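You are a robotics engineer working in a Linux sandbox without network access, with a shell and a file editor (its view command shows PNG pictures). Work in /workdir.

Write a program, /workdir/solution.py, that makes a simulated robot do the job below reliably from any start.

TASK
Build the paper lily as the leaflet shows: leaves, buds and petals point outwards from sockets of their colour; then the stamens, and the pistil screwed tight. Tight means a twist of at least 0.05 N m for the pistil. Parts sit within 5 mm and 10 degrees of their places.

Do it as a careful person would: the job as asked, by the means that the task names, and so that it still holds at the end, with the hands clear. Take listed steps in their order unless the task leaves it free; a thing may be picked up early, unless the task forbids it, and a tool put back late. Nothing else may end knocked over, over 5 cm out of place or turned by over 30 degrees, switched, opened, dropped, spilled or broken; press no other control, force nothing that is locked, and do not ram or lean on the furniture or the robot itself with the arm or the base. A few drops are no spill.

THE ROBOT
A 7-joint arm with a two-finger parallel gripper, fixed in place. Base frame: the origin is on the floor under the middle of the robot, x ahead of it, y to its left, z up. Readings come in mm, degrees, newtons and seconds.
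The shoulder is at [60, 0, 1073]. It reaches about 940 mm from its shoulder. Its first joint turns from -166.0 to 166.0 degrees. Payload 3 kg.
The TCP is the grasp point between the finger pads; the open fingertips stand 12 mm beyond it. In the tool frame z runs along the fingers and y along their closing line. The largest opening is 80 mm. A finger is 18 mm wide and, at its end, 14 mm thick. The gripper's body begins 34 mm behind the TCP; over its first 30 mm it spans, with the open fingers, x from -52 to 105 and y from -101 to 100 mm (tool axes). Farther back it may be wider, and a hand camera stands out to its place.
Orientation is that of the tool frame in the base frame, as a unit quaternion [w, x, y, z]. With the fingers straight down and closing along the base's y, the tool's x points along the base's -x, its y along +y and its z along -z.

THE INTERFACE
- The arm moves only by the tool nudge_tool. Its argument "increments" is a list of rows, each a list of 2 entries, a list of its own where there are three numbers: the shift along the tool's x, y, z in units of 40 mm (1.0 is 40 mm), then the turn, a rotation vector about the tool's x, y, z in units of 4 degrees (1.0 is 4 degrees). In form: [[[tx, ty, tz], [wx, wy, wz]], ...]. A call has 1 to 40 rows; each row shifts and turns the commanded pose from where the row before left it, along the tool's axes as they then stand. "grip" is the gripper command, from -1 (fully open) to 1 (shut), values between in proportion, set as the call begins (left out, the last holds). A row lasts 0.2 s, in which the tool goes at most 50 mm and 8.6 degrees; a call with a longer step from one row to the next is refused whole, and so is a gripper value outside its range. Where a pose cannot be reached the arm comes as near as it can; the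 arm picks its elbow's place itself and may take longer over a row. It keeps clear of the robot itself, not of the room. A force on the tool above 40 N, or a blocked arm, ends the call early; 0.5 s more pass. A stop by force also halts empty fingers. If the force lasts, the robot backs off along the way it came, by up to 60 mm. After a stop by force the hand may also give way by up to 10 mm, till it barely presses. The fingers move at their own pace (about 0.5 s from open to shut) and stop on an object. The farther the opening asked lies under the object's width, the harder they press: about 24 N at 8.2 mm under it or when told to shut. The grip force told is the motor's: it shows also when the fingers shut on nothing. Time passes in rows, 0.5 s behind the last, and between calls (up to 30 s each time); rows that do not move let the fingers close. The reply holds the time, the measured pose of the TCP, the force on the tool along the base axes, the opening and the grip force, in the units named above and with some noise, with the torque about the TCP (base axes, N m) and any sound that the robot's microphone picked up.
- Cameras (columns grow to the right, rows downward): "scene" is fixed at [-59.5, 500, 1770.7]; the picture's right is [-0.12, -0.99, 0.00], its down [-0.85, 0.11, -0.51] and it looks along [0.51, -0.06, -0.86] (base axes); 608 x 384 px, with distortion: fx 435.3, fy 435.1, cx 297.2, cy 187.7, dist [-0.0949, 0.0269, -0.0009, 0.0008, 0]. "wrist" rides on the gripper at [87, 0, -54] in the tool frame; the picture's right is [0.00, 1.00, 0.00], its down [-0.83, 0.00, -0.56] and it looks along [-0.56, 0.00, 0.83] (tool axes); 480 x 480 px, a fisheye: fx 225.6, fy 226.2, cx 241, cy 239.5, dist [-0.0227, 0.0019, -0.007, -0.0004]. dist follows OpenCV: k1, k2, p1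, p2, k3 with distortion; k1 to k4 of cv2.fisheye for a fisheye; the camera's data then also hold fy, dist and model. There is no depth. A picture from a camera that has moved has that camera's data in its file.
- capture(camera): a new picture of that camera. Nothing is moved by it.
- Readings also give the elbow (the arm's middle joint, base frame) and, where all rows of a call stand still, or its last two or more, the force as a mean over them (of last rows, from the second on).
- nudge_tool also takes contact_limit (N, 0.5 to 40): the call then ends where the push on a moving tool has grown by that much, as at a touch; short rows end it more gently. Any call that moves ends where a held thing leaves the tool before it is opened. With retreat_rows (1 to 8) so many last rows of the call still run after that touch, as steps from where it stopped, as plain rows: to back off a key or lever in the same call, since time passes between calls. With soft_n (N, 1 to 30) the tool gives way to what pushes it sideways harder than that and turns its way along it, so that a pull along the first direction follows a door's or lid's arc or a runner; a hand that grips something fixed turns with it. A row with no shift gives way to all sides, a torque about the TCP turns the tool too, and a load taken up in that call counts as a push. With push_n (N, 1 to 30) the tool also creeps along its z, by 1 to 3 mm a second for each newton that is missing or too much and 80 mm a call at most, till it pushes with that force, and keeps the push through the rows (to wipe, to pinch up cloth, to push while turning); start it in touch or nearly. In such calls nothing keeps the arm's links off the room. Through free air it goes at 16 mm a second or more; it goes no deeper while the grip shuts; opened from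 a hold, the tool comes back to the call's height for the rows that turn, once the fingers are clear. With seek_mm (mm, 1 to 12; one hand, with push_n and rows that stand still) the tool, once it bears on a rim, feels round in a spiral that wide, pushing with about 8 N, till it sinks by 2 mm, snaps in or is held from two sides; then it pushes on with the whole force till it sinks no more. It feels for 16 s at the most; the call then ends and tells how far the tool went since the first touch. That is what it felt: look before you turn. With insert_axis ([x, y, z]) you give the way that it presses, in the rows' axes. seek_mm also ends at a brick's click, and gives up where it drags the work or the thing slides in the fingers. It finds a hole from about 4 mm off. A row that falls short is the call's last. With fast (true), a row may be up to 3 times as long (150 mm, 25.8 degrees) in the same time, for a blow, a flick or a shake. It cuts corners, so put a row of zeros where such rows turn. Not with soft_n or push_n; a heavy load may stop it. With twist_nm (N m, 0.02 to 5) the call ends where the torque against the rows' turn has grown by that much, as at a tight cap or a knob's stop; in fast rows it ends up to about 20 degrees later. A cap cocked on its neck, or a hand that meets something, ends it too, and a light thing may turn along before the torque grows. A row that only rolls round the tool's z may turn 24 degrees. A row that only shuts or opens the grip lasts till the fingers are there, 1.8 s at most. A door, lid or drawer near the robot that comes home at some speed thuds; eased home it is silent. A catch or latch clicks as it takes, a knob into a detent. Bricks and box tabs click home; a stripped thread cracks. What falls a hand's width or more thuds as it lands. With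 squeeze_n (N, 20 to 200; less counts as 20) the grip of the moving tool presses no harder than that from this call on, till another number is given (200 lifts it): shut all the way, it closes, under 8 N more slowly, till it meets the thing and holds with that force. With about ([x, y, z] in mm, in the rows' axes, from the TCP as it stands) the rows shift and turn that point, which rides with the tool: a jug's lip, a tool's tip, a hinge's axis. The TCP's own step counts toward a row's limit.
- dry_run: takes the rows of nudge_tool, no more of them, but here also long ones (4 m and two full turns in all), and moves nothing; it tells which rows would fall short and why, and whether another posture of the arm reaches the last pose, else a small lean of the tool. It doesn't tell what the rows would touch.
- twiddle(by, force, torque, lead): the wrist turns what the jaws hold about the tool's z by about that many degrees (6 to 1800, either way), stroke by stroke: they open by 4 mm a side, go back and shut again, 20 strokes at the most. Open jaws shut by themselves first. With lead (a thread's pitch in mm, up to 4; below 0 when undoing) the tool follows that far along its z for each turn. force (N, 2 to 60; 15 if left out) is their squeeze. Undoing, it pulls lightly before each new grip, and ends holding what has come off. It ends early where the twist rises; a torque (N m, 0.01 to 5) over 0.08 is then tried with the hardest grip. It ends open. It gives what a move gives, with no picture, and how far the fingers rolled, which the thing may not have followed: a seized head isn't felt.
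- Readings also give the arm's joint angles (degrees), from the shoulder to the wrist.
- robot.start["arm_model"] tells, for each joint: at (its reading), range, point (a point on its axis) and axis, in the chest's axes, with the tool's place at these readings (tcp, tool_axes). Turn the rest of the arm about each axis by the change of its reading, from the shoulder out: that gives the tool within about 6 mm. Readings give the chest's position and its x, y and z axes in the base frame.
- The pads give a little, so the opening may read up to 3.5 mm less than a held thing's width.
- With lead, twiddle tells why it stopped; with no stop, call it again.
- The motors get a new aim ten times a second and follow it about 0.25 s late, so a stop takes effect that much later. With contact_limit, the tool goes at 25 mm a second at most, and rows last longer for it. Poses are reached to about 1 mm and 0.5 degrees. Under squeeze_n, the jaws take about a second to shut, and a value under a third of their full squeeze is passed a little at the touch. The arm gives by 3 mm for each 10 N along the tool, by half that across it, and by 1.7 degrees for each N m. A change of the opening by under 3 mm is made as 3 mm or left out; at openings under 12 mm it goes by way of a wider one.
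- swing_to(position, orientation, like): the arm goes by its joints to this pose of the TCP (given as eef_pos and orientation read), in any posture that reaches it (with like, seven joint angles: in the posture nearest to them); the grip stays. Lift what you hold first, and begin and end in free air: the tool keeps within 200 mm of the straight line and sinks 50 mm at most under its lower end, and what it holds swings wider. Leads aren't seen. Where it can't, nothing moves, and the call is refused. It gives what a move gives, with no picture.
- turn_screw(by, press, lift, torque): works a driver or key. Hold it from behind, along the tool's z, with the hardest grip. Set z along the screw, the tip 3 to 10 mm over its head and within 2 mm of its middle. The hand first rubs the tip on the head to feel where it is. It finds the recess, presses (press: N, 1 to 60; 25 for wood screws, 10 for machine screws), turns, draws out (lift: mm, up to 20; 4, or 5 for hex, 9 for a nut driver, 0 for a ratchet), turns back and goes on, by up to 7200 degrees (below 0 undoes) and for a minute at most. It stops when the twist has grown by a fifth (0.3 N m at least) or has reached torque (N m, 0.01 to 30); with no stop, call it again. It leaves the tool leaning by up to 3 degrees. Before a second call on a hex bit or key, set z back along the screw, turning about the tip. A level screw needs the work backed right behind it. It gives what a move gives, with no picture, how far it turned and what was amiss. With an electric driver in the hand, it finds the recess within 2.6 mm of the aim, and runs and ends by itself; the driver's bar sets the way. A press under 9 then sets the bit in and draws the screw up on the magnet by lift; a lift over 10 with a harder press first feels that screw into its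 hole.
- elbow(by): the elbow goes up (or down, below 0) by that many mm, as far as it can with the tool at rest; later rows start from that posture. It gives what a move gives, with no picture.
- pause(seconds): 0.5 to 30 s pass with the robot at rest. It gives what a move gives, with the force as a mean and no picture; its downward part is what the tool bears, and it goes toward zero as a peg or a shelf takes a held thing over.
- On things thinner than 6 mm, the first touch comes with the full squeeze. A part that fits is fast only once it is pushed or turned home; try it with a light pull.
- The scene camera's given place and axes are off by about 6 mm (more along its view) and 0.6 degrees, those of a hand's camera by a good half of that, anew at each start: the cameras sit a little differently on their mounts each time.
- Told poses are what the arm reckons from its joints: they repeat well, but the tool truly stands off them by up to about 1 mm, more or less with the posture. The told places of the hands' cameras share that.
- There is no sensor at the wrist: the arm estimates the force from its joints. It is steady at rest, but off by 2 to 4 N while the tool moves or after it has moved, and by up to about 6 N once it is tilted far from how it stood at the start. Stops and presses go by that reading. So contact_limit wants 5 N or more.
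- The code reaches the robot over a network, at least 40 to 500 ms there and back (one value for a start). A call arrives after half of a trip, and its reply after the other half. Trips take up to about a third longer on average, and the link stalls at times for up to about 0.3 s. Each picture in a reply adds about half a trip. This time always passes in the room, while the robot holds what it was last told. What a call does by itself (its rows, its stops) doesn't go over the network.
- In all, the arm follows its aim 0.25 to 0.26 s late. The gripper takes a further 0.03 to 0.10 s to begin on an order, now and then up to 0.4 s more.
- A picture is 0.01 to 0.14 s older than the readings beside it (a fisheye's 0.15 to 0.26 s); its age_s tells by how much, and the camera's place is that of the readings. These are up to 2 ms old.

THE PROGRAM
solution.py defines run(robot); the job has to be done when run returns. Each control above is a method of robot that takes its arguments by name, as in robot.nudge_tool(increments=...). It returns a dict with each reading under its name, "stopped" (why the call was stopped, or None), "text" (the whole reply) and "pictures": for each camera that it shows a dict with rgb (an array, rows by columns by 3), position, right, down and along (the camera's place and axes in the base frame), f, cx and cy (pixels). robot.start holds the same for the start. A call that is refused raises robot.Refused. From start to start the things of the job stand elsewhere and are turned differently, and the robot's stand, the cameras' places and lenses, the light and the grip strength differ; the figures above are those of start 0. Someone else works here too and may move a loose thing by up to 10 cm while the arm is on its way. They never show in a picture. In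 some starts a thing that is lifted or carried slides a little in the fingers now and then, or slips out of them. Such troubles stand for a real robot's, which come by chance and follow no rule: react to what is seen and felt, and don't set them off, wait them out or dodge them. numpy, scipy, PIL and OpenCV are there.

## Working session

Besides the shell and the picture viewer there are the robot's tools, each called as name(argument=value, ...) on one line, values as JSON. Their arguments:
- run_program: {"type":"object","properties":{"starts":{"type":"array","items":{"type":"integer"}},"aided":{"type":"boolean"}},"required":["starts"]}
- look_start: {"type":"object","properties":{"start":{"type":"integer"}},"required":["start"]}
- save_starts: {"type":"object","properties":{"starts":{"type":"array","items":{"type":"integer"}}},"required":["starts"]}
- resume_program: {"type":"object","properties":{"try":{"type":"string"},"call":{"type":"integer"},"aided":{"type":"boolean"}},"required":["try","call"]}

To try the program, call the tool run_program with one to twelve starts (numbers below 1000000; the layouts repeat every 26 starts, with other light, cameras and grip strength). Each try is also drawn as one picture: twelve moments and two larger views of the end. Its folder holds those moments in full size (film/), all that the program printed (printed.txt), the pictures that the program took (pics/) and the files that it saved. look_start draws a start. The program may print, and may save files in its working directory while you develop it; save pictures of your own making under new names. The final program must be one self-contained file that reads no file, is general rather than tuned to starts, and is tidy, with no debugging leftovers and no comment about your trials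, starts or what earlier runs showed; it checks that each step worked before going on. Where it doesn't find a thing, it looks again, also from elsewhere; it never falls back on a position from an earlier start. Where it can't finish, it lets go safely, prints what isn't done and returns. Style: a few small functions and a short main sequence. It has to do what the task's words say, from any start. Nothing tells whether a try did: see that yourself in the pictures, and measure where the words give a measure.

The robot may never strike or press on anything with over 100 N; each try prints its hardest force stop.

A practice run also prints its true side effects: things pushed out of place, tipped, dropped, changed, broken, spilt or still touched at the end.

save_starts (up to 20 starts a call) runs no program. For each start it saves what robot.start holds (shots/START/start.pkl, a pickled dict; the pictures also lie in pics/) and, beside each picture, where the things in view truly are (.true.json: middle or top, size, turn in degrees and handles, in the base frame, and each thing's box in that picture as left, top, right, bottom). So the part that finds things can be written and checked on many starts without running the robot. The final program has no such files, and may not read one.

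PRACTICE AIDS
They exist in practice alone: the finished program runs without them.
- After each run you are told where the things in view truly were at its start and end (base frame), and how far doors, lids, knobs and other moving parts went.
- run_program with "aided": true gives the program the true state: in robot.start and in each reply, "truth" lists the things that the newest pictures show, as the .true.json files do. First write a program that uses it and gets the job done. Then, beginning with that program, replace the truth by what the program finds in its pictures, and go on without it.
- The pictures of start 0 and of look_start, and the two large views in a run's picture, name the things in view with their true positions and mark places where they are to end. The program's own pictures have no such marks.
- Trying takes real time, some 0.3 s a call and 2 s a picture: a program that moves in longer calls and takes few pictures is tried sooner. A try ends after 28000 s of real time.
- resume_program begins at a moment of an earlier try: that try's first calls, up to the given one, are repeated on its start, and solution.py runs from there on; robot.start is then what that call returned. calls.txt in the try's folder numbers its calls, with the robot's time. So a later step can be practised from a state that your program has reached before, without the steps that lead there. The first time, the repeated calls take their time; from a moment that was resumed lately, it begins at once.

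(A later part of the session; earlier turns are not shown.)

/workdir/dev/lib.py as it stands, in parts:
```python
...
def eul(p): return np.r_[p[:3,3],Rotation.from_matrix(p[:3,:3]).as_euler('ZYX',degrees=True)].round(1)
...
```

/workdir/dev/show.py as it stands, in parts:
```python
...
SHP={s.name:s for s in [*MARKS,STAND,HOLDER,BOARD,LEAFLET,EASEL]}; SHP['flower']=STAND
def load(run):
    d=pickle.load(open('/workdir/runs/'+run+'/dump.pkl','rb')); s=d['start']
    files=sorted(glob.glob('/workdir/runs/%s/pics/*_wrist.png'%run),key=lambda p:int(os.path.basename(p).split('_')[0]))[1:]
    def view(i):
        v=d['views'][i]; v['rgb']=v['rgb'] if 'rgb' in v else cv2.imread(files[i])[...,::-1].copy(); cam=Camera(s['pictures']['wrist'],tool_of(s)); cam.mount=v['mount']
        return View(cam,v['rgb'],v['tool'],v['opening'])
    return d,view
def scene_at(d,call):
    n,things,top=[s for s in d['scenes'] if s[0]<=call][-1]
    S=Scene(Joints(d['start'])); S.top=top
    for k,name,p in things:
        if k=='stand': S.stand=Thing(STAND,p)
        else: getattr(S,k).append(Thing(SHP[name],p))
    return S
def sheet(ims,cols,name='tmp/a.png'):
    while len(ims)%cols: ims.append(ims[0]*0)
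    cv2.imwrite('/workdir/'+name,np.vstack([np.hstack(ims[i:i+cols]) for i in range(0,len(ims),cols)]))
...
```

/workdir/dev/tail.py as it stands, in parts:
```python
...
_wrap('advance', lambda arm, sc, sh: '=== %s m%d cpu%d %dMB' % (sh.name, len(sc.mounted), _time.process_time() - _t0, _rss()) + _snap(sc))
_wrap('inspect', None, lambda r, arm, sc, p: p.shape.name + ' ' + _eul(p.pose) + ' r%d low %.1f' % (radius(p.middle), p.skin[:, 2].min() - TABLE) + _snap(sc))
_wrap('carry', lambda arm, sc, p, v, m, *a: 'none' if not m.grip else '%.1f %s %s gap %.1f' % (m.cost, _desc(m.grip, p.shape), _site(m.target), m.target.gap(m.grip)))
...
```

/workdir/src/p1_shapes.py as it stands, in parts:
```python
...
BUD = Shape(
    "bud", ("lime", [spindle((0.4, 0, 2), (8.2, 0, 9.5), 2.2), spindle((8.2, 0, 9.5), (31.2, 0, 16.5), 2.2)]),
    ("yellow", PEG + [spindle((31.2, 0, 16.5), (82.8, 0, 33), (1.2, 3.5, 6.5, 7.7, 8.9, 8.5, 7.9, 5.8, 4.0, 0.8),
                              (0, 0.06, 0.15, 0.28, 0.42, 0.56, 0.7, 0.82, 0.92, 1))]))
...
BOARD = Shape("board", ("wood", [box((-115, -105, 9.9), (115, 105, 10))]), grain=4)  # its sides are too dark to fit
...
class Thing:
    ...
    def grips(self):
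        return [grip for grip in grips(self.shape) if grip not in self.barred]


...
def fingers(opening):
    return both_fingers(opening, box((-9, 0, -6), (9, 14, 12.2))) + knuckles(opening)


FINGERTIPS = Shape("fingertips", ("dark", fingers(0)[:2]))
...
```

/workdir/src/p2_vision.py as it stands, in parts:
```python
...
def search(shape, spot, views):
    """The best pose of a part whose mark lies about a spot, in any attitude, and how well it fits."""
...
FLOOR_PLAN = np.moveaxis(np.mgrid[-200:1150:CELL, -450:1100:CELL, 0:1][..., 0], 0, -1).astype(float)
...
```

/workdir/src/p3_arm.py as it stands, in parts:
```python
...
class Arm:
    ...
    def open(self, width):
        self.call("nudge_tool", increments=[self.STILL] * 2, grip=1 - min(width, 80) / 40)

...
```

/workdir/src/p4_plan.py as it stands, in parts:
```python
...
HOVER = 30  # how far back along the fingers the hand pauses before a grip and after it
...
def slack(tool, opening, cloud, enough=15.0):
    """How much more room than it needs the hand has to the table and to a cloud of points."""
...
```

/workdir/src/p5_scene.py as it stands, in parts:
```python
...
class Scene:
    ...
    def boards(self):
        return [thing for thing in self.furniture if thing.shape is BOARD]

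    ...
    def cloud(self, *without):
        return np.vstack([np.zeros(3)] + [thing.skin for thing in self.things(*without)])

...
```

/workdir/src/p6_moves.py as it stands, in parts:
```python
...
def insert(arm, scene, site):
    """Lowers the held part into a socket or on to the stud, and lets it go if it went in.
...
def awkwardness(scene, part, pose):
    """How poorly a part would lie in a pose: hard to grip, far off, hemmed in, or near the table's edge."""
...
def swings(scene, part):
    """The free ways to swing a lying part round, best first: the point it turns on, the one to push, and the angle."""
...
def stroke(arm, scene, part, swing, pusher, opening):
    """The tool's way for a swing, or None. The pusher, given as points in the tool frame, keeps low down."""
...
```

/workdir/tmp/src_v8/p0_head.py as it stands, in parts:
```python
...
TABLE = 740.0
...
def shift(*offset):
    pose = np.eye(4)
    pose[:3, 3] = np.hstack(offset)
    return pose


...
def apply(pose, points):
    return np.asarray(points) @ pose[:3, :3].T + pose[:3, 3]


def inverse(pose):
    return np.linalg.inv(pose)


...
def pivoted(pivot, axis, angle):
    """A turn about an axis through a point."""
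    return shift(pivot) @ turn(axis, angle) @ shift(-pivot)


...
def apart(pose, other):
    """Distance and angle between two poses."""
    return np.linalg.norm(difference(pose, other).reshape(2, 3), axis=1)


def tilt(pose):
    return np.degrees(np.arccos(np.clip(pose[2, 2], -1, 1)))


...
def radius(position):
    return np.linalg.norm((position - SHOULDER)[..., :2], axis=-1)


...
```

```bash
cd /workdir && W=170 ./lg 046_start134 379 392; W=170 ./lg 046_start134 413 427;  W=170 ./lg 046_start134 445 454; W=170 ./lg 046_start134 473 483; W=170 ./lg 046_start134 503 520; W=170 ./lg 046_start134 720 822 | grep -v "locate_stand"
```

```text
c379 f112 follow board v 80 81 q 0.95 (0.95 0.97) d -0.1 0.3 -0.1 -0.0 -0.0 0.1
c379 f113 find_again bud v 80 81 q 0.81 (0.81 0.89) d 1.3 -0.9 -0.6 3.1 1.5 -0.8
c379 inspect -> bud 89.7 512.9 744.7 64.2 -2.1 82.7 r544 low -0.1
c379 carry 19.9 r-80l45i stand(620.5 352.4 855.8 146.9 0.0 -0.0) gap 0.0
c385 f114 pick bud v 82 q 0.85 d 0.2 -0.3 1.8 3.4 4.5 0.7
c385 f115 pick bud v 80 81 82 q 0.87 d 0.1 -0.1 0.7 11.0 10.5 1.3
c389 cl8 op 29.6 g0 F 0.3 0.1 1.1 stopped in row 5
c389 TROUBLE the fingers meet something on the way to the bud
c389 free_hand 
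c413 f117 follow board v 87 88 q 0.94 (0.94 0.99) d -0.4 -0.6 -0.1 0.0 -0.0 0.0
c413 f118 find_again bud v 87 88 q 0.94 (0.94 0.95) d -0.5 -2.2 4.0 1.7 9.2 -1.6
c413 inspect -> bud 568.3 53.3 745.3 -46.0 -0.2 78.9 r523 low -0.3
c413 carry 20.1 r-80l0i stand(636.7 363.5 849.4 87.1 -0.0 -0.0) gap 0.0
c416 swing_over 
c419 swing_to {} op 29.6 g0 F 0.1 -1.7 0.3 
c423 f119 pick bud v 89 q 0.86 d -0.5 0.2 0.9 1.2 -0.7 0.1
c423 f120 pick bud v 87 88 89 q 0.89 d -0.2 -0.1 -0.1 0.2 -0.5 0.2
c425 cl8 op 29.6 g0 F -1.1 -1.9 3.2 stopped in row 5
c425 TROUBLE the fingers meet something on the way to the bud
c425 free_hand 
c445 f122 follow board v 94 95 q 0.92 (0.92 1.00) d -0.2 -0.0 -0.1 0.0 -0.0 -0.0
c445 f123 find_again bud v 94 95 q 0.95 (0.95 0.94) d 0.1 0.2 -0.2 -0.0 0.3 -0.2
c445 inspect -> bud 568.2 53.5 745.1 -46.1 -0.1 79.1 r523 low -0.5
c445 carry 20.8 r-80l0o stand(616.8 332.8 849.1 -152.9 0.1 0.0) gap 0.0
c450 f124 pick bud v 96 q 0.91 d 0.2 -0.9 0.6 0.4 -1.9 0.2
c450 f125 pick bud v 94 95 96 q 0.92 d 0.0 -0.1 0.1 0.7 -1.1 0.1
c453 cl8 op 29.6 g0 F -1.0 -2.8 0.8 stopped in row 5
c453 TROUBLE the fingers meet something on the way to the bud
c453 free_hand 
c473 f127 follow board v 101 102 q 0.98 (0.98 0.99) d 0.2 -0.0 -0.1 0.0 -0.0 0.0
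c473 f128 find_again bud v 101 102 q 0.95 (0.95 0.95) d 0.1 -0.0 0.1 -1.0 1.5 -0.1
c473 inspect -> bud 568.2 53.3 745.3 -46.1 -0.1 78.5 r523 low -0.4
c473 carry 21.7 r-80l-15o stand(616.7 333.0 849.3 -152.9 0.1 -0.0) gap 0.0
c478 f129 pick bud v 103 q 0.96 d 0.5 -0.2 0.4 0.5 -1.9 0.0
c478 f130 pick bud v 101 102 103 q 0.93 d 0.1 0.0 0.0 0.7 -1.5 0.1
c482 cl8 op 29.6 g0 F -0.4 -1.4 1.9 stopped in row 5
c482 TROUBLE the fingers meet something on the way to the bud
c482 free_hand 
c503 f132 follow board v 108 109 q 0.93 (0.93 0.97) d -0.1 0.1 -0.1 0.0 -0.0 -0.0
c503 f133 find_again bud v 108 109 q 0.87 (0.87 0.88) d -0.3 0.2 -0.1 2.8 1.9 0.1
c503 inspect -> bud 89.5 513.0 745.3 64.0 -9.1 99.8 r544 low 0.1
c503 carry 19.3 r-100l45i stand(620.4 352.3 855.8 147.0 0.0 -0.0) gap 0.0
c509 f134 pick bud v 110 q 0.89 d 0.2 -0.3 0.2 -2.2 -1.5 -0.1
c509 f135 pick bud v 108 109 110 q 0.87 d 0.1 -0.1 -0.0 -1.0 -0.7 -0.1
c513 sq20 op 16.3 g20 F -0.5 -0.8 2.0 
c517 f136 fit_held bud v 111 q 0.90 (0.90 0.91) d 0.1 -0.3 -0.3 1.1 0.4 1.1
c517 take_hold -> held-plan -0.1 -0.2 -0.3 1.1 0.4 0.9
c517 insert stand(620.4 352.3 855.8 147.0 0.0 -0.0) gap 0.0
c520 f137 fit_held bud v 112 q 0.83 (0.83 0.91) d 2.5 -0.2 -1.1 -0.2 2.1 -0.3
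c520 f138 locate_seat flower v 112 q 0.65 (0.65 0.66) d 0.5 -0.1 0.0 -0.0 0.0 0.0
c720 f192 follow board v 154 155 q 0.99 (0.99 1.00) d 0.1 -0.1 -0.1 0.0 -0.0 -0.0
c720 f193 find_again bud v 154 155 q 0.94 (0.94 0.95) d -0.1 0.0 -0.1 0.1 0.8 -0.0
c720 inspect -> bud 568.3 53.3 745.2 -46.0 0.0 79.6 r523 low -0.2
c720 carry 22.8 r-80l-15i stand(617.3 332.5 849.3 -153.0 0.0 -0.0) gap 0.0
c720 coax 
c720 stroke -> op0 x0 about x51 20 r-0l0o at 11.6 8.6 -8.2 st448 exp 550.9 43.8 745.2 -26.0 0.0 79.6
c728 advance === bud m4 cpu90 291MB
c734 f194 follow board v 156 157 q 1.00 (1.00 1.00) d -0.1 -0.5 0.0 -0.0 0.0 -0.0
c734 f195 find_again bud v 156 157 q 0.93 (0.21 0.93) d 17.3 9.2 0.7 -0.1 -0.3 -20.0
c734 inspect -> bud 568.2 53.0 746.0 -46.1 -0.3 79.7 r523 low 0.6
c734 carry 46.9 r-80l-30o table2(160.5 554.4 745.3 -139.7 0.0 80.0) gap 0.0
c736 swing_over 
c738 swing_to {} op 30.0 g0 F -1.3 -0.9 -0.6 
c742 f196 pick bud v 158 q 0.96 d -0.1 0.4 -0.1 -0.1 -0.4 0.1
c742 f197 pick bud v 156 157 158 q 0.93 d -0.0 0.1 0.1 -0.2 0.7 -0.0
c745 cl8 op 30.0 g0 F -1.7 -0.3 1.2 stopped in row 5
c745 TROUBLE the fingers meet something on the way to the bud
c745 free_hand 
c758 advance === bud m4 cpu92 291MB
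c765 f199 follow board v 163 164 q 0.92 (0.92 1.00) d -0.3 0.4 -0.1 0.0 -0.0 0.0
c765 f200 find_again bud v 163 164 q 0.92 (0.92 0.92) d -0.0 0.2 -1.3 0.1 -0.2 0.0
c765 inspect -> bud 568.1 53.3 744.7 -46.0 0.0 79.3 r523 low -0.8
c765 carry none
c765 coax 
c765 stroke -> op0 x0 about x51 35 r-0l0o at 6.3 7.8 -0.7 st439 exp 540.4 33.0 744.7 -11.0 0.0 79.3
c773 advance === bud m4 cpu93 291MB
c779 f201 follow board v 165 166 q 1.00 (1.00 1.00) d 0.4 -0.1 -0.0 -0.0 -0.0 -0.0
c779 f202 find_again bud v 165 166 q 0.95 (0.04 0.95) d 28.0 20.2 0.8 0.8 -1.2 -35.0
c779 inspect -> bud 568.3 53.3 745.5 -46.0 -0.7 80.5 r523 low 0.2
c779 carry none
c779 coax 
c779 stroke -> op0 x0 about x54 20 r-0l0o at 12.1 8.2 -8.9 st449 exp 550.3 43.2 745.5 -26.0 -0.7 80.5
c788 advance === bud m4 cpu94 291MB
c794 f203 follow board v 167 168 q 0.99 (0.99 1.00) d -0.2 0.4 -0.1 0.0 -0.0 0.1
c794 f204 find_again bud v 167 168 q 0.92 (0.20 0.92) d 17.9 10.2 -0.0 0.6 -0.3 -19.9
c794 inspect -> bud 568.2 53.4 745.4 -45.9 -0.6 81.1 r523 low 0.3
c794 carry none
c794 coax 
c794 stroke -> op0 x0 about x51 35 r-0l0o at 11.6 8.0 -8.5 st448 exp 540.6 33.1 745.4 -10.9 -0.6 81.1
c804 advance === bud m4 cpu95 291MB
c810 f205 follow board v 169 170 q 0.99 (0.99 1.00) d -0.0 -0.5 -0.1 0.0 -0.0 -0.1
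c810 f206 find_again bud v 169 170 q 0.95 (0.04 0.95) d 27.5 20.2 -0.5 0.1 -0.8 -35.0
c810 inspect -> bud 568.1 53.2 744.9 -45.9 -1.2 81.5 r523 low -0.1
c810 carry none
c810 coax 
c810 stroke -> op0 x51 about x0 -120 r-0l0o at 52.7 6.1 1.0 st467 exp 568.1 53.2 744.9 -165.9 -1.2 81.5
c816 SOUND ['heard: thud, thud']
c819 advance === bud m4 cpu96 291MB
```

```bash
cd /workdir && S=420 P=10 C=3 ./py dev/show.py 046_start134 f119 f124 f196 f114 v169 v170; grep -h -B6 "meet something on the way to the bud" runs/04[0-6]_*/log.txt | grep "carry" | cut -c1-60 | awk '{print $4}' | sort | uniq -c; echo; grep -h "carry.* r-\?[0-9]*l" runs/04[0-6]_*/log.txt | wc -l
```

```text
      2 r-100l-15i
      1 r-80l-15i
      3 r-80l-15o
      3 r-80l-30o
      1 r-80l-45o
      3 r-80l0i
      3 r-80l0o
      1 r-80l15o
      2 r-80l30i
      1 r-80l45i
      1 r-90l0o
      1 r100l0i
      1 r150l15i

1141
```

View /workdir/tmp/a.png

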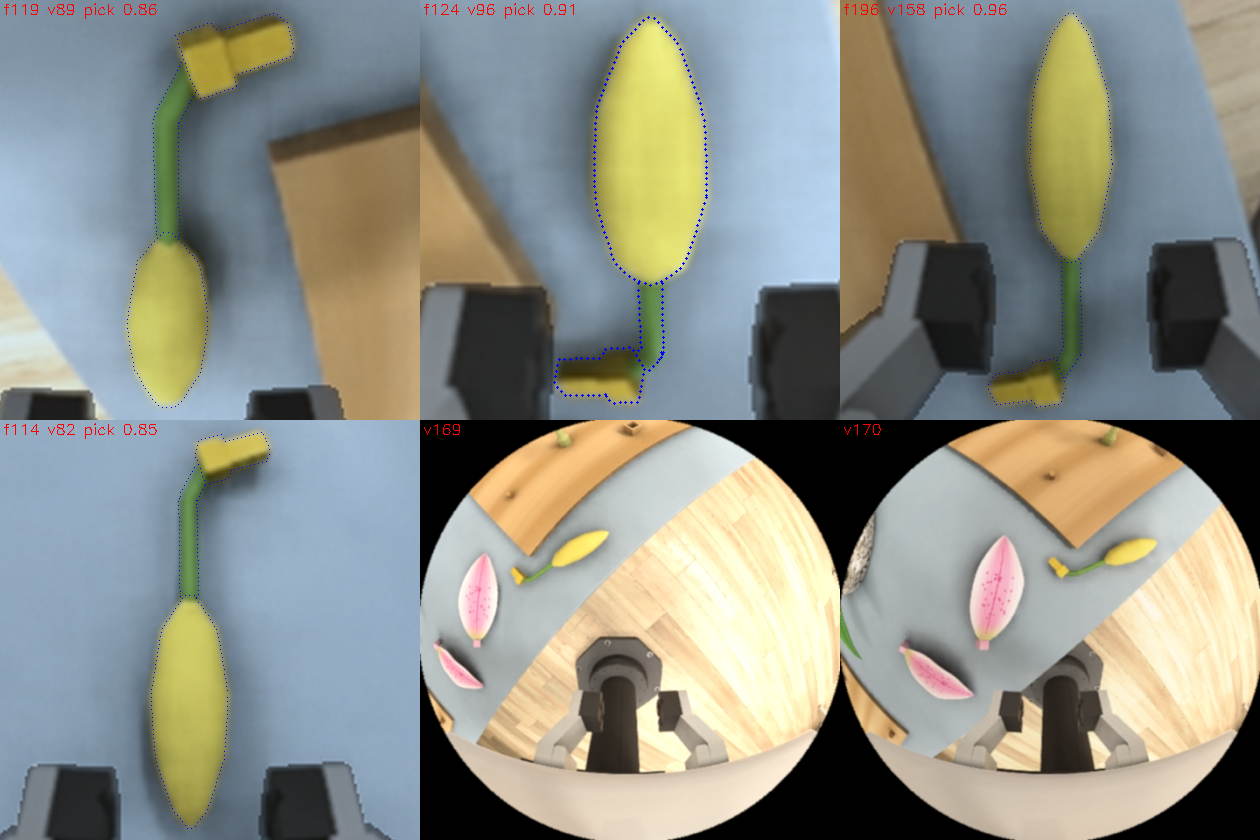

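```bash
cd /workdir && sed -n '/^BOARD/,/^$/p;/^def fingers/,/^PALM/p' src/p1_shapes.py; sed -n '/^class Shape/,/def facets/p' src/p1_shapes.py; grep -n "def scene_at" -A14 dev/show.py; grep -n "def load" -A12 dev/show.py
```

```text
BOARD = Shape("board", ("wood", [box((-115, -105, 9.9), (115, 105, 10))]), grain=4)  # its sides are too dark to fit
BOARD.skin *= (1.01, 1.01, 1)  # a margin for the fingers
HOLDER = Shape("holder", ("wood", [pillar(11.3, -14.1, -3.1)]), ("dark", [pillar(6.8, -3.2, -3.1)]))
LEAFLET = Shape("leaflet", ("stone", [prism([(-96, 0), (96, 0), (0, 268)], -210, 210)]))
EASEL = Shape("easel", ("stone", [LEAFLET.corners * (1.08, 1.04, 1.02)]), grain=7)  # the room kept round the leaflet

def fingers(opening):
    return both_fingers(opening, box((-9, 0, -6), (9, 14, 12.2))) + knuckles(opening)


FINGERTIPS = Shape("fingertips", ("dark", fingers(0)[:2]))
LENS = (87, 0, -54)
# The rest of the hand: body, connector, camera, the camera's bracket, the flange's plug and buttons, and wrist.
PALM = [np.vstack([box((-x, -y, z), (x, y, -60)) for x, y, z in (
class Shape:
    """A thing as groups of convex pieces with their colour, listed from the bottom up."""

    def __init__(self, name, *groups, grain=1.5):
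        self.name, self.layers, self.grain = name, groups, grain
        self.colours = np.array([colour for colour, pieces in groups for _ in pieces])
        self.groups = np.array([index + 1 for index, (_, pieces) in enumerate(groups) for _ in pieces])
        self.pieces = [piece for _, pieces in groups for piece in pieces]
        self.corners = np.vstack(self.pieces)

    @cached_property
    def facets(self):
10:def scene_at(d,call):
11-    n,things,top=[s for s in d['scenes'] if s[0]<=call][-1]
12-    S=Scene(Joints(d['start'])); S.top=top
13-    for k,name,p in things:
14-        if k=='stand': S.stand=Thing(STAND,p)
15-        else: getattr(S,k).append(Thing(SHP[name],p))
16-    return S
17-def sheet(ims,cols,name='tmp/a.png'):
18-    while len(ims)%cols: ims.append(ims[0]*0)
19-    cv2.imwrite('/workdir/'+name,np.vstack([np.hstack(ims[i:i+cols]) for i in range(0,len(ims),cols)]))
20-if __name__=='__main__':
21-    d,view=load(sys.argv[1]); ims=[]; size=int(os.environ.get('S',330))
22-    for a in sys.argv[2:]:
23-        if a[0]=='v': view(int(a[1:])); ims.append(cv2.resize(d['views'][int(a[1:])]['rgb'][...,::-1],(size,size),interpolation=cv2.INTER_AREA)); cv2.putText(ims[-1],a,(3,14),0,.5,(0,0,255),1); continue
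24-        f,_,k=a[1:].partition('.'); name,p0,p,vs,q,who=d['fits'][int(f)]
3:def load(run):
4-    d=pickle.load(open('/workdir/runs/'+run+'/dump.pkl','rb')); s=d['start']
5-    files=sorted(glob.glob('/workdir/runs/%s/pics/*_wrist.png'%run),key=lambda p:int(os.path.basename(p).split('_')[0]))[1:]
6-    def view(i):
7-        v=d['views'][i]; v['rgb']=v['rgb'] if 'rgb' in v else cv2.imread(files[i])[...,::-1].copy(); cam=Camera(s['pictures']['wrist'],tool_of(s)); cam.mount=v['mount']
8-        return View(cam,v['rgb'],v['tool'],v['opening'])
9-    return d,view
10-def scene_at(d,call):
11-    n,things,top=[s for s in d['scenes'] if s[0]<=call][-1]
12-    S=Scene(Joints(d['start'])); S.top=top
13-    for k,name,p in things:
14-        if k=='stand': S.stand=Thing(STAND,p)
15-        else: getattr(S,k).append(Thing(SHP[name],p))
```

```bash
cd /workdir && cat > tmp/t.py <<'EOF'
import sys; sys.path.insert(0,'dev')
from show import *
import re
def case(run,call):
    d,view=load(run)
    L=open('/workdir/runs/%s/log.txt'%run).read().split('\n')
    i=[k for k,l in enumerate(L) if l.startswith('c%d '%call) and 'meet something' in l][0]
    f=[int(re.search(r' f(\d+) pick',l).group(1)) for l in L[max(0,i-6):i] if re.search(r' f(\d+) pick',l)][-2:]
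    name,p0,_,vs,q,who=d['fits'][f[0]]; p=d['fits'][f[1]][2]
    v=d['views'][vs[0]]; S=scene_at(d,call)
    g=min(grips(SHP[name]),key=lambda g:apart(p0@g.tool@shift(0,0,-HOVER),v['tool']).sum())
    part=min(S.loose,key=lambda t:apart(t.pose,p)[0])
    out=[]
    for pose in (p0,p):
        tool=pose@g.tool
        tip=min(apply(tool,c)[:,2].min() for c in fingers(g.opening))-TABLE
        b=np.vstack([t.skin for t in S.boards]); o=S.cloud(part,*S.boards)
        out.append('tip %.1f board %.1f other %.1f'%(tip,slack(shift(0,0,30)@tool,g.opening,b+30*Z,30),slack(shift(0,0,30)@tool,g.opening,o+30*Z,30)))
    print(run,call,name,'tilt %.0f'%(180-tilt(tool)),'r%d'%radius(tool[:3,3]),' | '.join(out),'low %.1f'%(apply(p,SHP[name].corners)[:,2].min()-TABLE),L[i-1][-32:])
import glob
for f in sorted(glob.glob('/workdir/runs/04[2-6]_*/log.txt')):
    for l in open(f):
        if 'TROUBLE the fingers meet' in l:
            try: case(f.split('/')[3],int(l.split()[0][1:]))
            except Exception as e: print(f,l[:10],repr(e)[:50])
EOF
./py tmp/t.py
```

```text
042_start83 494 bud tilt 26 r808 tip 3.0 board 22.8 other 12.4 | tip -5.7 board 2.8 other -8.5 low 0.2  as was asked; the commanded pos
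042_start86 1652 red petal tilt 22 r611 tip 3.2 board 17.4 other 30.0 | tip 10.1 board 19.6 other 30.0 low 8.1  as was asked; the commanded pos
042_start88 503 bud tilt 29 r735 tip 3.3 board 30.0 other 30.0 | tip -3.6 board 25.4 other 25.4 low 1.2  as was asked; the commanded pos
/workdir/runs/043_start107/log.txt c456       FileNotFoundError(2, 'No such file or directory')
/workdir/runs/043_start108/log.txt c492       FileNotFoundError(2, 'No such file or directory')
/workdir/runs/043_start108/log.txt c520       FileNotFoundError(2, 'No such file or directory')
/workdir/runs/043_start108/log.txt c550       FileNotFoundError(2, 'No such file or directory')
/workdir/runs/043_start108/log.txt c597       FileNotFoundError(2, 'No such file or directory')
/workdir/runs/043_start108/log.txt c624       FileNotFoundError(2, 'No such file or directory')
/workdir/runs/043_start108/log.txt c656       FileNotFoundError(2, 'No such file or directory')
044_start108 442 bud tilt 4 r527 tip 4.3 board 2.5 other 4.4 | tip 3.9 board 2.5 other 5.0 low -0.3  as was asked; the commanded pos
044_start108 469 bud tilt 19 r526 tip 3.4 board 2.6 other 23.2 | tip 2.9 board 2.7 other 24.8 low -0.2  as was asked; the commanded pos
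044_start108 505 bud tilt 18 r526 tip 3.0 board 2.5 other 23.3 | tip 2.2 board 2.6 other 24.0 low 0.2  as was asked; the commanded pos
044_start108 549 bud tilt 4 r527 tip 2.9 board 2.7 other 7.0 | tip 2.4 board 2.8 other 8.0 low 0.3  as was asked; the commanded pos
044_start108 581 bud tilt 33 r525 tip 1.9 board 2.1 other 30.0 | tip 2.0 board 2.2 other 30.0 low -0.0  as was asked; the commanded pos
045_start116 420 bud tilt 18 r389 tip 1.4 board 12.5 other 10.8 | tip -3.5 board 10.4 other 24.2 low -0.5  as was asked; the commanded pos
046_start132 294 bud tilt 17 r555 tip 0.5 board 29.5 other 29.5 | tip -5.1 board 23.9 other 23.9 low -0.4  as was asked; the commanded pos
046_start133 850 bud tilt 37 r733 tip 2.2 board 2.5 other 18.2 | tip -4.2 board -1.9 other 20.6 low 1.0  as was asked; the commanded pos
046_start134 389 bud tilt 43 r559 tip 0.8 board 15.2 other 1.6 | tip -6.4 board -6.2 other 0.3 low 0.2  as was asked; the commanded pos
046_start134 425 bud tilt 4 r528 tip 3.9 board 0.5 other 3.3 | tip 4.1 board 0.6 other 4.2 low -0.2  as was asked; the commanded pos
046_start134 453 bud tilt 3 r527 tip 3.7 board 0.4 other 3.4 | tip 3.3 board 0.5 other 4.6 low -0.1  as was asked; the commanded pos
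046_start134 482 bud tilt 19 r527 tip 2.9 board 0.6 other 21.9 | tip 2.9 board 0.5 other 23.1 low 0.0  as was asked; the commanded pos
046_start134 745 bud tilt 33 r525 tip 3.1 board 0.4 other 17.7 | tip 3.0 board 0.2 other 17.6 low 0.5  as was asked; the commanded pos
046_start135 409 bud tilt 25 r808 tip 3.0 board 21.2 other 15.0 | tip -5.4 board 5.3 other -4.4 low 0.2  as was asked; the commanded pos
```

```bash
cd /workdir && python3 - <<'EOF'
import json,glob
seen=set()
for f in sorted(glob.glob('shots/*/pics/*scene*.true.json'))[:13]:
    t=json.load(open(f)); t=t if isinstance(t,list) else t.get('things',t)
    print(f.split('/')[1],[ (x.get('size'),x.get('middle'),x.get('turn',x.get('turned'))) for x in t if 'board' in str(x.get('name'))])
EOF
cat > tmp/t2.py <<'EOF'
import sys; sys.path.insert(0,'dev')
from show import *
d,view=load('046_start134')
for c in (425,453,482,745):
    S=scene_at(d,c); print(c,[eul(b.pose) for b in S.boards])
d2,_=load('044_start108')
for c in (442,505):
    S=scene_at(d2,c); print(c,[eul(b.pose) for b in S.boards])
EOF
./py tmp/t2.py; S=640 P=10 C=2 ./py dev/show.py 046_start134 f122 f122.1
```

```text
0 [([230.0, 210.0, 21.0], None, None)]
1 [([230.0, 210.0, 21.0], None, None)]
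10 [([230.0, 210.0, 21.0], None, None)]
11 []
12 [([230.0, 210.0, 21.0], None, None)]
2 [([230.0, 210.0, 21.0], None, None)]
3 [([230.0, 210.0, 21.0], None, None)]
4 [([230.0, 210.0, 21.0], None, None)]
5 [([230.0, 210.0, 21.0], None, None)]
6 [([230.0, 210.0, 21.0], None, None)]
7 [([230.0, 210.0, 21.0], None, None)]
8 [([230.0, 210.0, 21.0], None, None)]
9 []
425 [array([742.6,  35.2, 739.8, 135. ,   0. ,  -0. ]), array([318.4, 460. , 739.6, 135. ,   0. ,  -0. ])]
453 [array([742.4,  35.1, 739.7, 134.9,   0. ,  -0. ]), array([318.4, 460. , 739.6, 135. ,   0. ,  -0. ])]
482 [array([742.7,  35.1, 739.6, 135. ,   0. ,  -0. ]), array([318.4, 460. , 739.6, 135. ,   0. ,  -0. ])]
745 [array([742.7,  34.5, 739.5, 134.9,   0. ,  -0. ]), array([318.3, 460.1, 739.5, 135. ,   0. ,  -0. ])]
442 [array([746.1,  36.6, 739.9, 134.9,   0. ,  -0. ]), array([317.1, 462.6, 739.8, 134.9,   0. ,  -0. ])]
505 [array([745.9,  36.8, 740. , 135. ,   0. ,   0. ]), array([317.1, 462.6, 739.8, 134.9,   0. ,  -0. ])]
```

View /workdir/tmp/a.png

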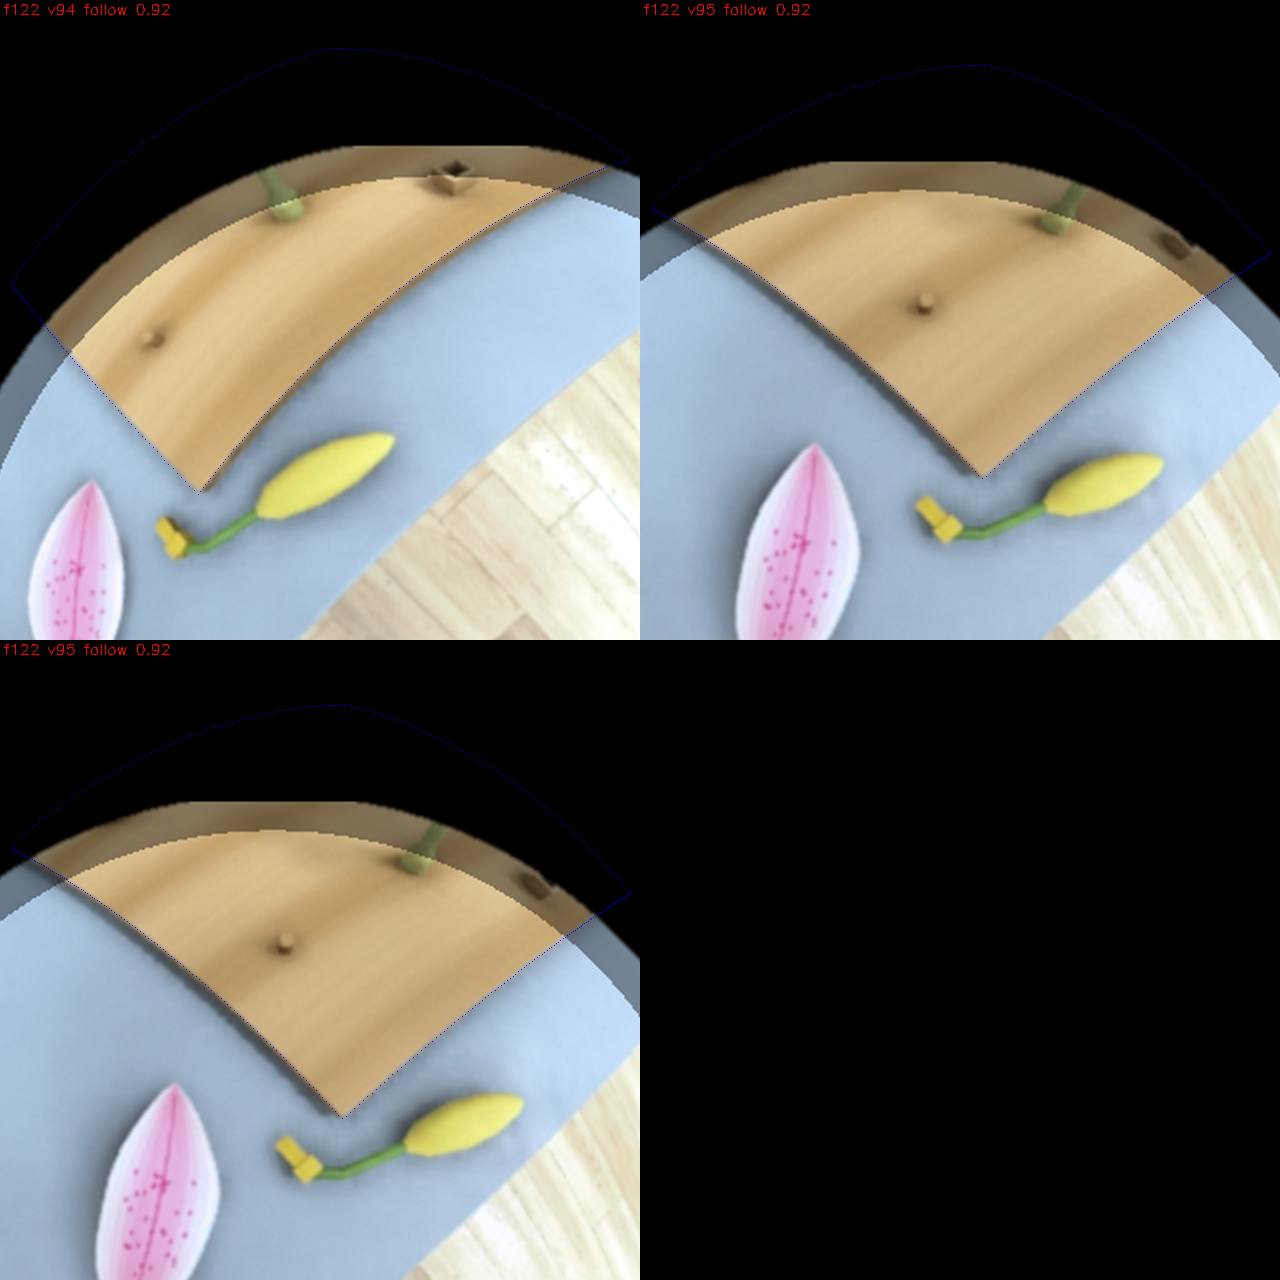

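```bash
cd /workdir && sed -n '/def skin/,/^$/p' src/p1_shapes.py; sed -n '/^def both_fingers/,/^def fingers/p' src/p1_shapes.py; cat > tmp/t2.py <<'EOF'
import sys; sys.path.insert(0,'dev')
from show import *
d,view=load('046_start134')
s=BOARD.skin; print(len(s)); e=s[s[:,1]>102]; print(np.sort(e[:,1]).round(1)[::6], np.diff(np.sort(s[s[:,1]>105.5][:,0])).max(), np.diff(np.sort(s[s[:,1]<-105.5][:,0])).max())
for c,f0,f1 in ((425,119,120),(453,124,125),(482,129,130)):
    S=scene_at(d,c); name,p0,_,vs,q,who=d['fits'][f0]; p=d['fits'][f1][2]; v=d['views'][vs[0]]
    g=min(grips(BUD),key=lambda g:apart(p0@g.tool@shift(0,0,-HOVER),v['tool']).sum())
    B=inverse(S.boards[0].pose); tool=B@p@g.tool
    print(c,'tcp',tool[:3,3].round(1))
    for k in fingers(g.opening)[:2]:
        q=apply(tool,k); q=q[q[:,2]<15]; print(q.round(1).tolist())
EOF
./py tmp/t2.py
```

```text
    def skin(self):
        """Points all over the surface, for checking clearances."""
        points = []
        for a, b, c in self.facets[0]:
            steps = int(np.linalg.norm([b - a, c - a, c - b], axis=1).max() / self.grain) + 1
            i, j = np.triu_indices(steps + 1)
            points.append(a + np.outer(i / steps, b - a) + np.outer(1 - j / steps, c - a))
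        points = np.vstack(points)
        return points[np.unique(np.round(points / self.grain), axis=0, return_index=True)[1]]

    def skin(self):
        return apply(self.pose, self.shape.skin)

def both_fingers(opening, *pieces):
    return [(piece + opening / 2 * Y) * (1, side, 1) for piece in pieces for side in (1, -1)]


PAD = np.array([(-9.3, -5.2), (9.3, -5.2), (9.3, 8.26), (5.4, 12.16), (-5.4, 12.16), (-9.3, 8.26)])


def pads(opening):
    """The black pads as the camera sees them, in the tool frame."""
    pad = np.vstack([prism(PAD, 0.84, 9), prism(PAD * 0.946 + (0, 0.19), 0, 0)])
    return Shape("pads", ("dark", both_fingers(opening, pad)))


def knuckles(opening):
    links = [((8, -5.2), (14.5, -5.2), (14, -18), (26, -18)), ((14, -18), (27, -18), (11, -24), (11, -35), (27, -35))]
    return both_fingers(opening, *(np.array([(x, y, z) for x in (-10, 10) for y, z in link]) for link in links))


def screen(opening):
    """The parts of the hand that block the camera's view."""
    body = [prism([(21, -35.7), (28, -100)], y, y + 20) for y in range(-100, 100, 20)]
    return both_fingers(opening, prism(PAD, 0, 14)) + knuckles(opening) + body


def fingers(opening):
3127Traceback (most recent call last):
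  File "/workdir/tmp/t2.py", line 4, in <module>
    s=BOARD.skin; print(len(s)); e=s[s[:,1]>102]; print(np.sort(e[:,1]).round(1)[::6], np.diff(np.sort(s[s[:,1]>105.5][:,0])).max(), np.diff(np.sort(s[s[:,1]<-105.5][:,0])).max())
                                                                                       ~~~~~~~~~~~~~~~~~~~~~~~~~~~~~~~~~~~~~~~~~~^^
    return umr_maximum(a, axis, None, out, keepdims, initial, where)
ValueError: zero-size array to reduction operation maximum which has no identity
```

```bash
cd /workdir && grep -n "^CELL\|^FLOOR_PLAN" -A1 src/*.py; sed -n '/^def footprint/,/^$/p;/^def cell_of/,/^$/p' src/p2_vision.py; grep -n "stroke" dev/tail.py | cut -c1-400; sed -n '721,728p;811,819p' runs/046_start134/calls.txt; cat > tmp/t2.py <<'EOF'
import sys; sys.path.insert(0,'dev')
from show import *
d,view=load('046_start134')
class A: pass
ims=[]
for c,ang in ((720,20),(765,35),(810,-120)):
    S=scene_at(d,c); part=min(S.loose,key=lambda t:np.linalg.norm(t.pose[:2,3]-(568,53))); arm=A(); arm.joints=S.joints
    W=swings(S,part)
    print([(round(apply(inverse(part.pose),w[0])[0]),round(apply(inverse(part.pose),w[1])[0]),w[2],round(awkwardness(S,part,pivoted(w[0],Z,w[2])@part.pose),1)) for w in W])
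    im=np.full((600,600,3),255,np.uint8); px=lambda p:np.int32(np.c_[300-(p[:,1]-20)*2.5,300-(p[:,0]-570)*2.5])
    for x,y in px(FLOOR_PLAN[S.top]): cv2.circle(im,(x,y),1,(230,200,200),-1)
    for x,y in px(S.cloud(part)): cv2.circle(im,(x,y),1,(100,100,100),-1)
    for x,y in px(part.skin): cv2.circle(im,(x,y),1,(0,180,180),-1)
    for w in W:
        if w[2]==ang and (path:=stroke(arm,S,part,w,FINGERTIPS.skin,0)):
            for k,t in enumerate(path):
                cv2.polylines(im,[cv2.convexHull(px(apply(t,FINGERTIPS.corners)))],True,(0,0,255) if k==0 else (255,0,0),1)
            print(c,len(path),'tip',apply(path[0],FINGERTIPS.corners)[:,2].min()-TABLE); break
    ims.append(im)
sheet(ims,3)
EOF
./py tmp/t2.py
```

```text
src/p2_vision.py:283:CELL = 4
src/p2_vision.py:284:FLOOR_PLAN = np.moveaxis(np.mgrid[-200:1150:CELL, -450:1100:CELL, 0:1][..., 0], 0, -1).astype(float)
src/p2_vision.py-285-
def cell_of(points):
    cells = np.int32((points - FLOOR_PLAN[0, 0])[..., :2] / CELL + 0.5)
    return tuple(np.clip(cells, 0, np.subtract(FLOOR_PLAN.shape[:2], 1)).T)

def footprint(points, margin):
    """The cells under the hull of some points, widened by a margin."""
    cells = np.zeros(FLOOR_PLAN.shape[:2], np.uint8)
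    cv2.fillConvexPoly(cells, cv2.convexHull(np.int32((points - FLOOR_PLAN[0, 0])[:, 1::-1] / CELL + 0.5)), 1)
    if margin < 0:
        return ndimage.distance_transform_edt(cells) * CELL > -margin
    return ndimage.distance_transform_edt(1 - cells) * CELL <= margin

83:_wrap('stroke', None, lambda r, arm, sc, p, w, pu, op: 'op%d x%d about x%d %d ' % (op, *apply(inverse(p.pose), [w[1], w[0]])[:, 0], w[2]) + (_desc(Grip(turn(Z, -azimuth(r[0][:3, 3] - SHOULDER)) @ r[0], 0, 0), None) + ' at ' + _v(apply(inverse(p.pose), apply(r[0], 12 * Z))) + ' st%d' % max(map(stretch, r)) + ' exp ' + _eul(pivoted(w[0], Z, w[2]) @ p.pose) if r else 'none'))
721 1234.5 s nudge_tool
722 1236.3 s nudge_tool
723 1237.5 s nudge_tool
724 1239.1 s nudge_tool
725 1241.3 s nudge_tool
726 1244.2 s nudge_tool
727 1246.2 s nudge_tool
728 1247.7 s nudge_tool
811 1396.7 s nudge_tool
812 1398.5 s nudge_tool
813 1399.7 s nudge_tool
814 1401.5 s nudge_tool
815 1403.7 s nudge_tool
816 1412.5 s nudge_tool
817 1415.3 s nudge_tool
818 1417.3 s nudge_tool
819 1418.8 s nudge_tool
[(52, 0, 20, np.float64(3.4)), (52, 0, 35, np.float64(5.5)), (0, 52, -120, np.float64(5.0)), (0, 52, -20, np.float64(7.6)), (52, 0, 60, np.float64(9.9)), (0, 52, -35, np.float64(10.2)), (0, 52, -90, np.float64(11.9)), (52, 0, 90, np.float64(13.2)), (0, 52, -60, np.float64(12.9)), (0, 52, 20, np.float64(19.2))]
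720 6 tip 12.0
[(52, 0, 20, np.float64(3.5)), (52, 0, 35, np.float64(5.6)), (52, 0, -20, np.float64(6.0)), (0, 52, -120, np.float64(5.3)), (0, 52, -20, np.float64(7.9)), (0, 52, -35, np.float64(10.5)), (52, 0, 60, np.float64(10.0)), (0, 52, -60, np.float64(13.2)), (0, 52, -90, np.float64(12.2)), (52, 0, 90, np.float64(13.4)), (0, 52, 20, np.float64(19.3))]
765 9 tip 12.0
[(52, 0, 20, np.float64(3.3)), (52, 0, 35, np.float64(5.5)), (0, 52, -120, np.float64(5.6)), (0, 52, -20, np.float64(8.2)), (52, 0, 60, np.float64(9.8)), (0, 52, -35, np.float64(10.8)), (0, 52, -90, np.float64(12.5)), (0, 52, -60, np.float64(13.5)), (52, 0, 90, np.float64(13.7)), (0, 52, 20, np.float64(19.2))]
810 26 tip 12.0
```

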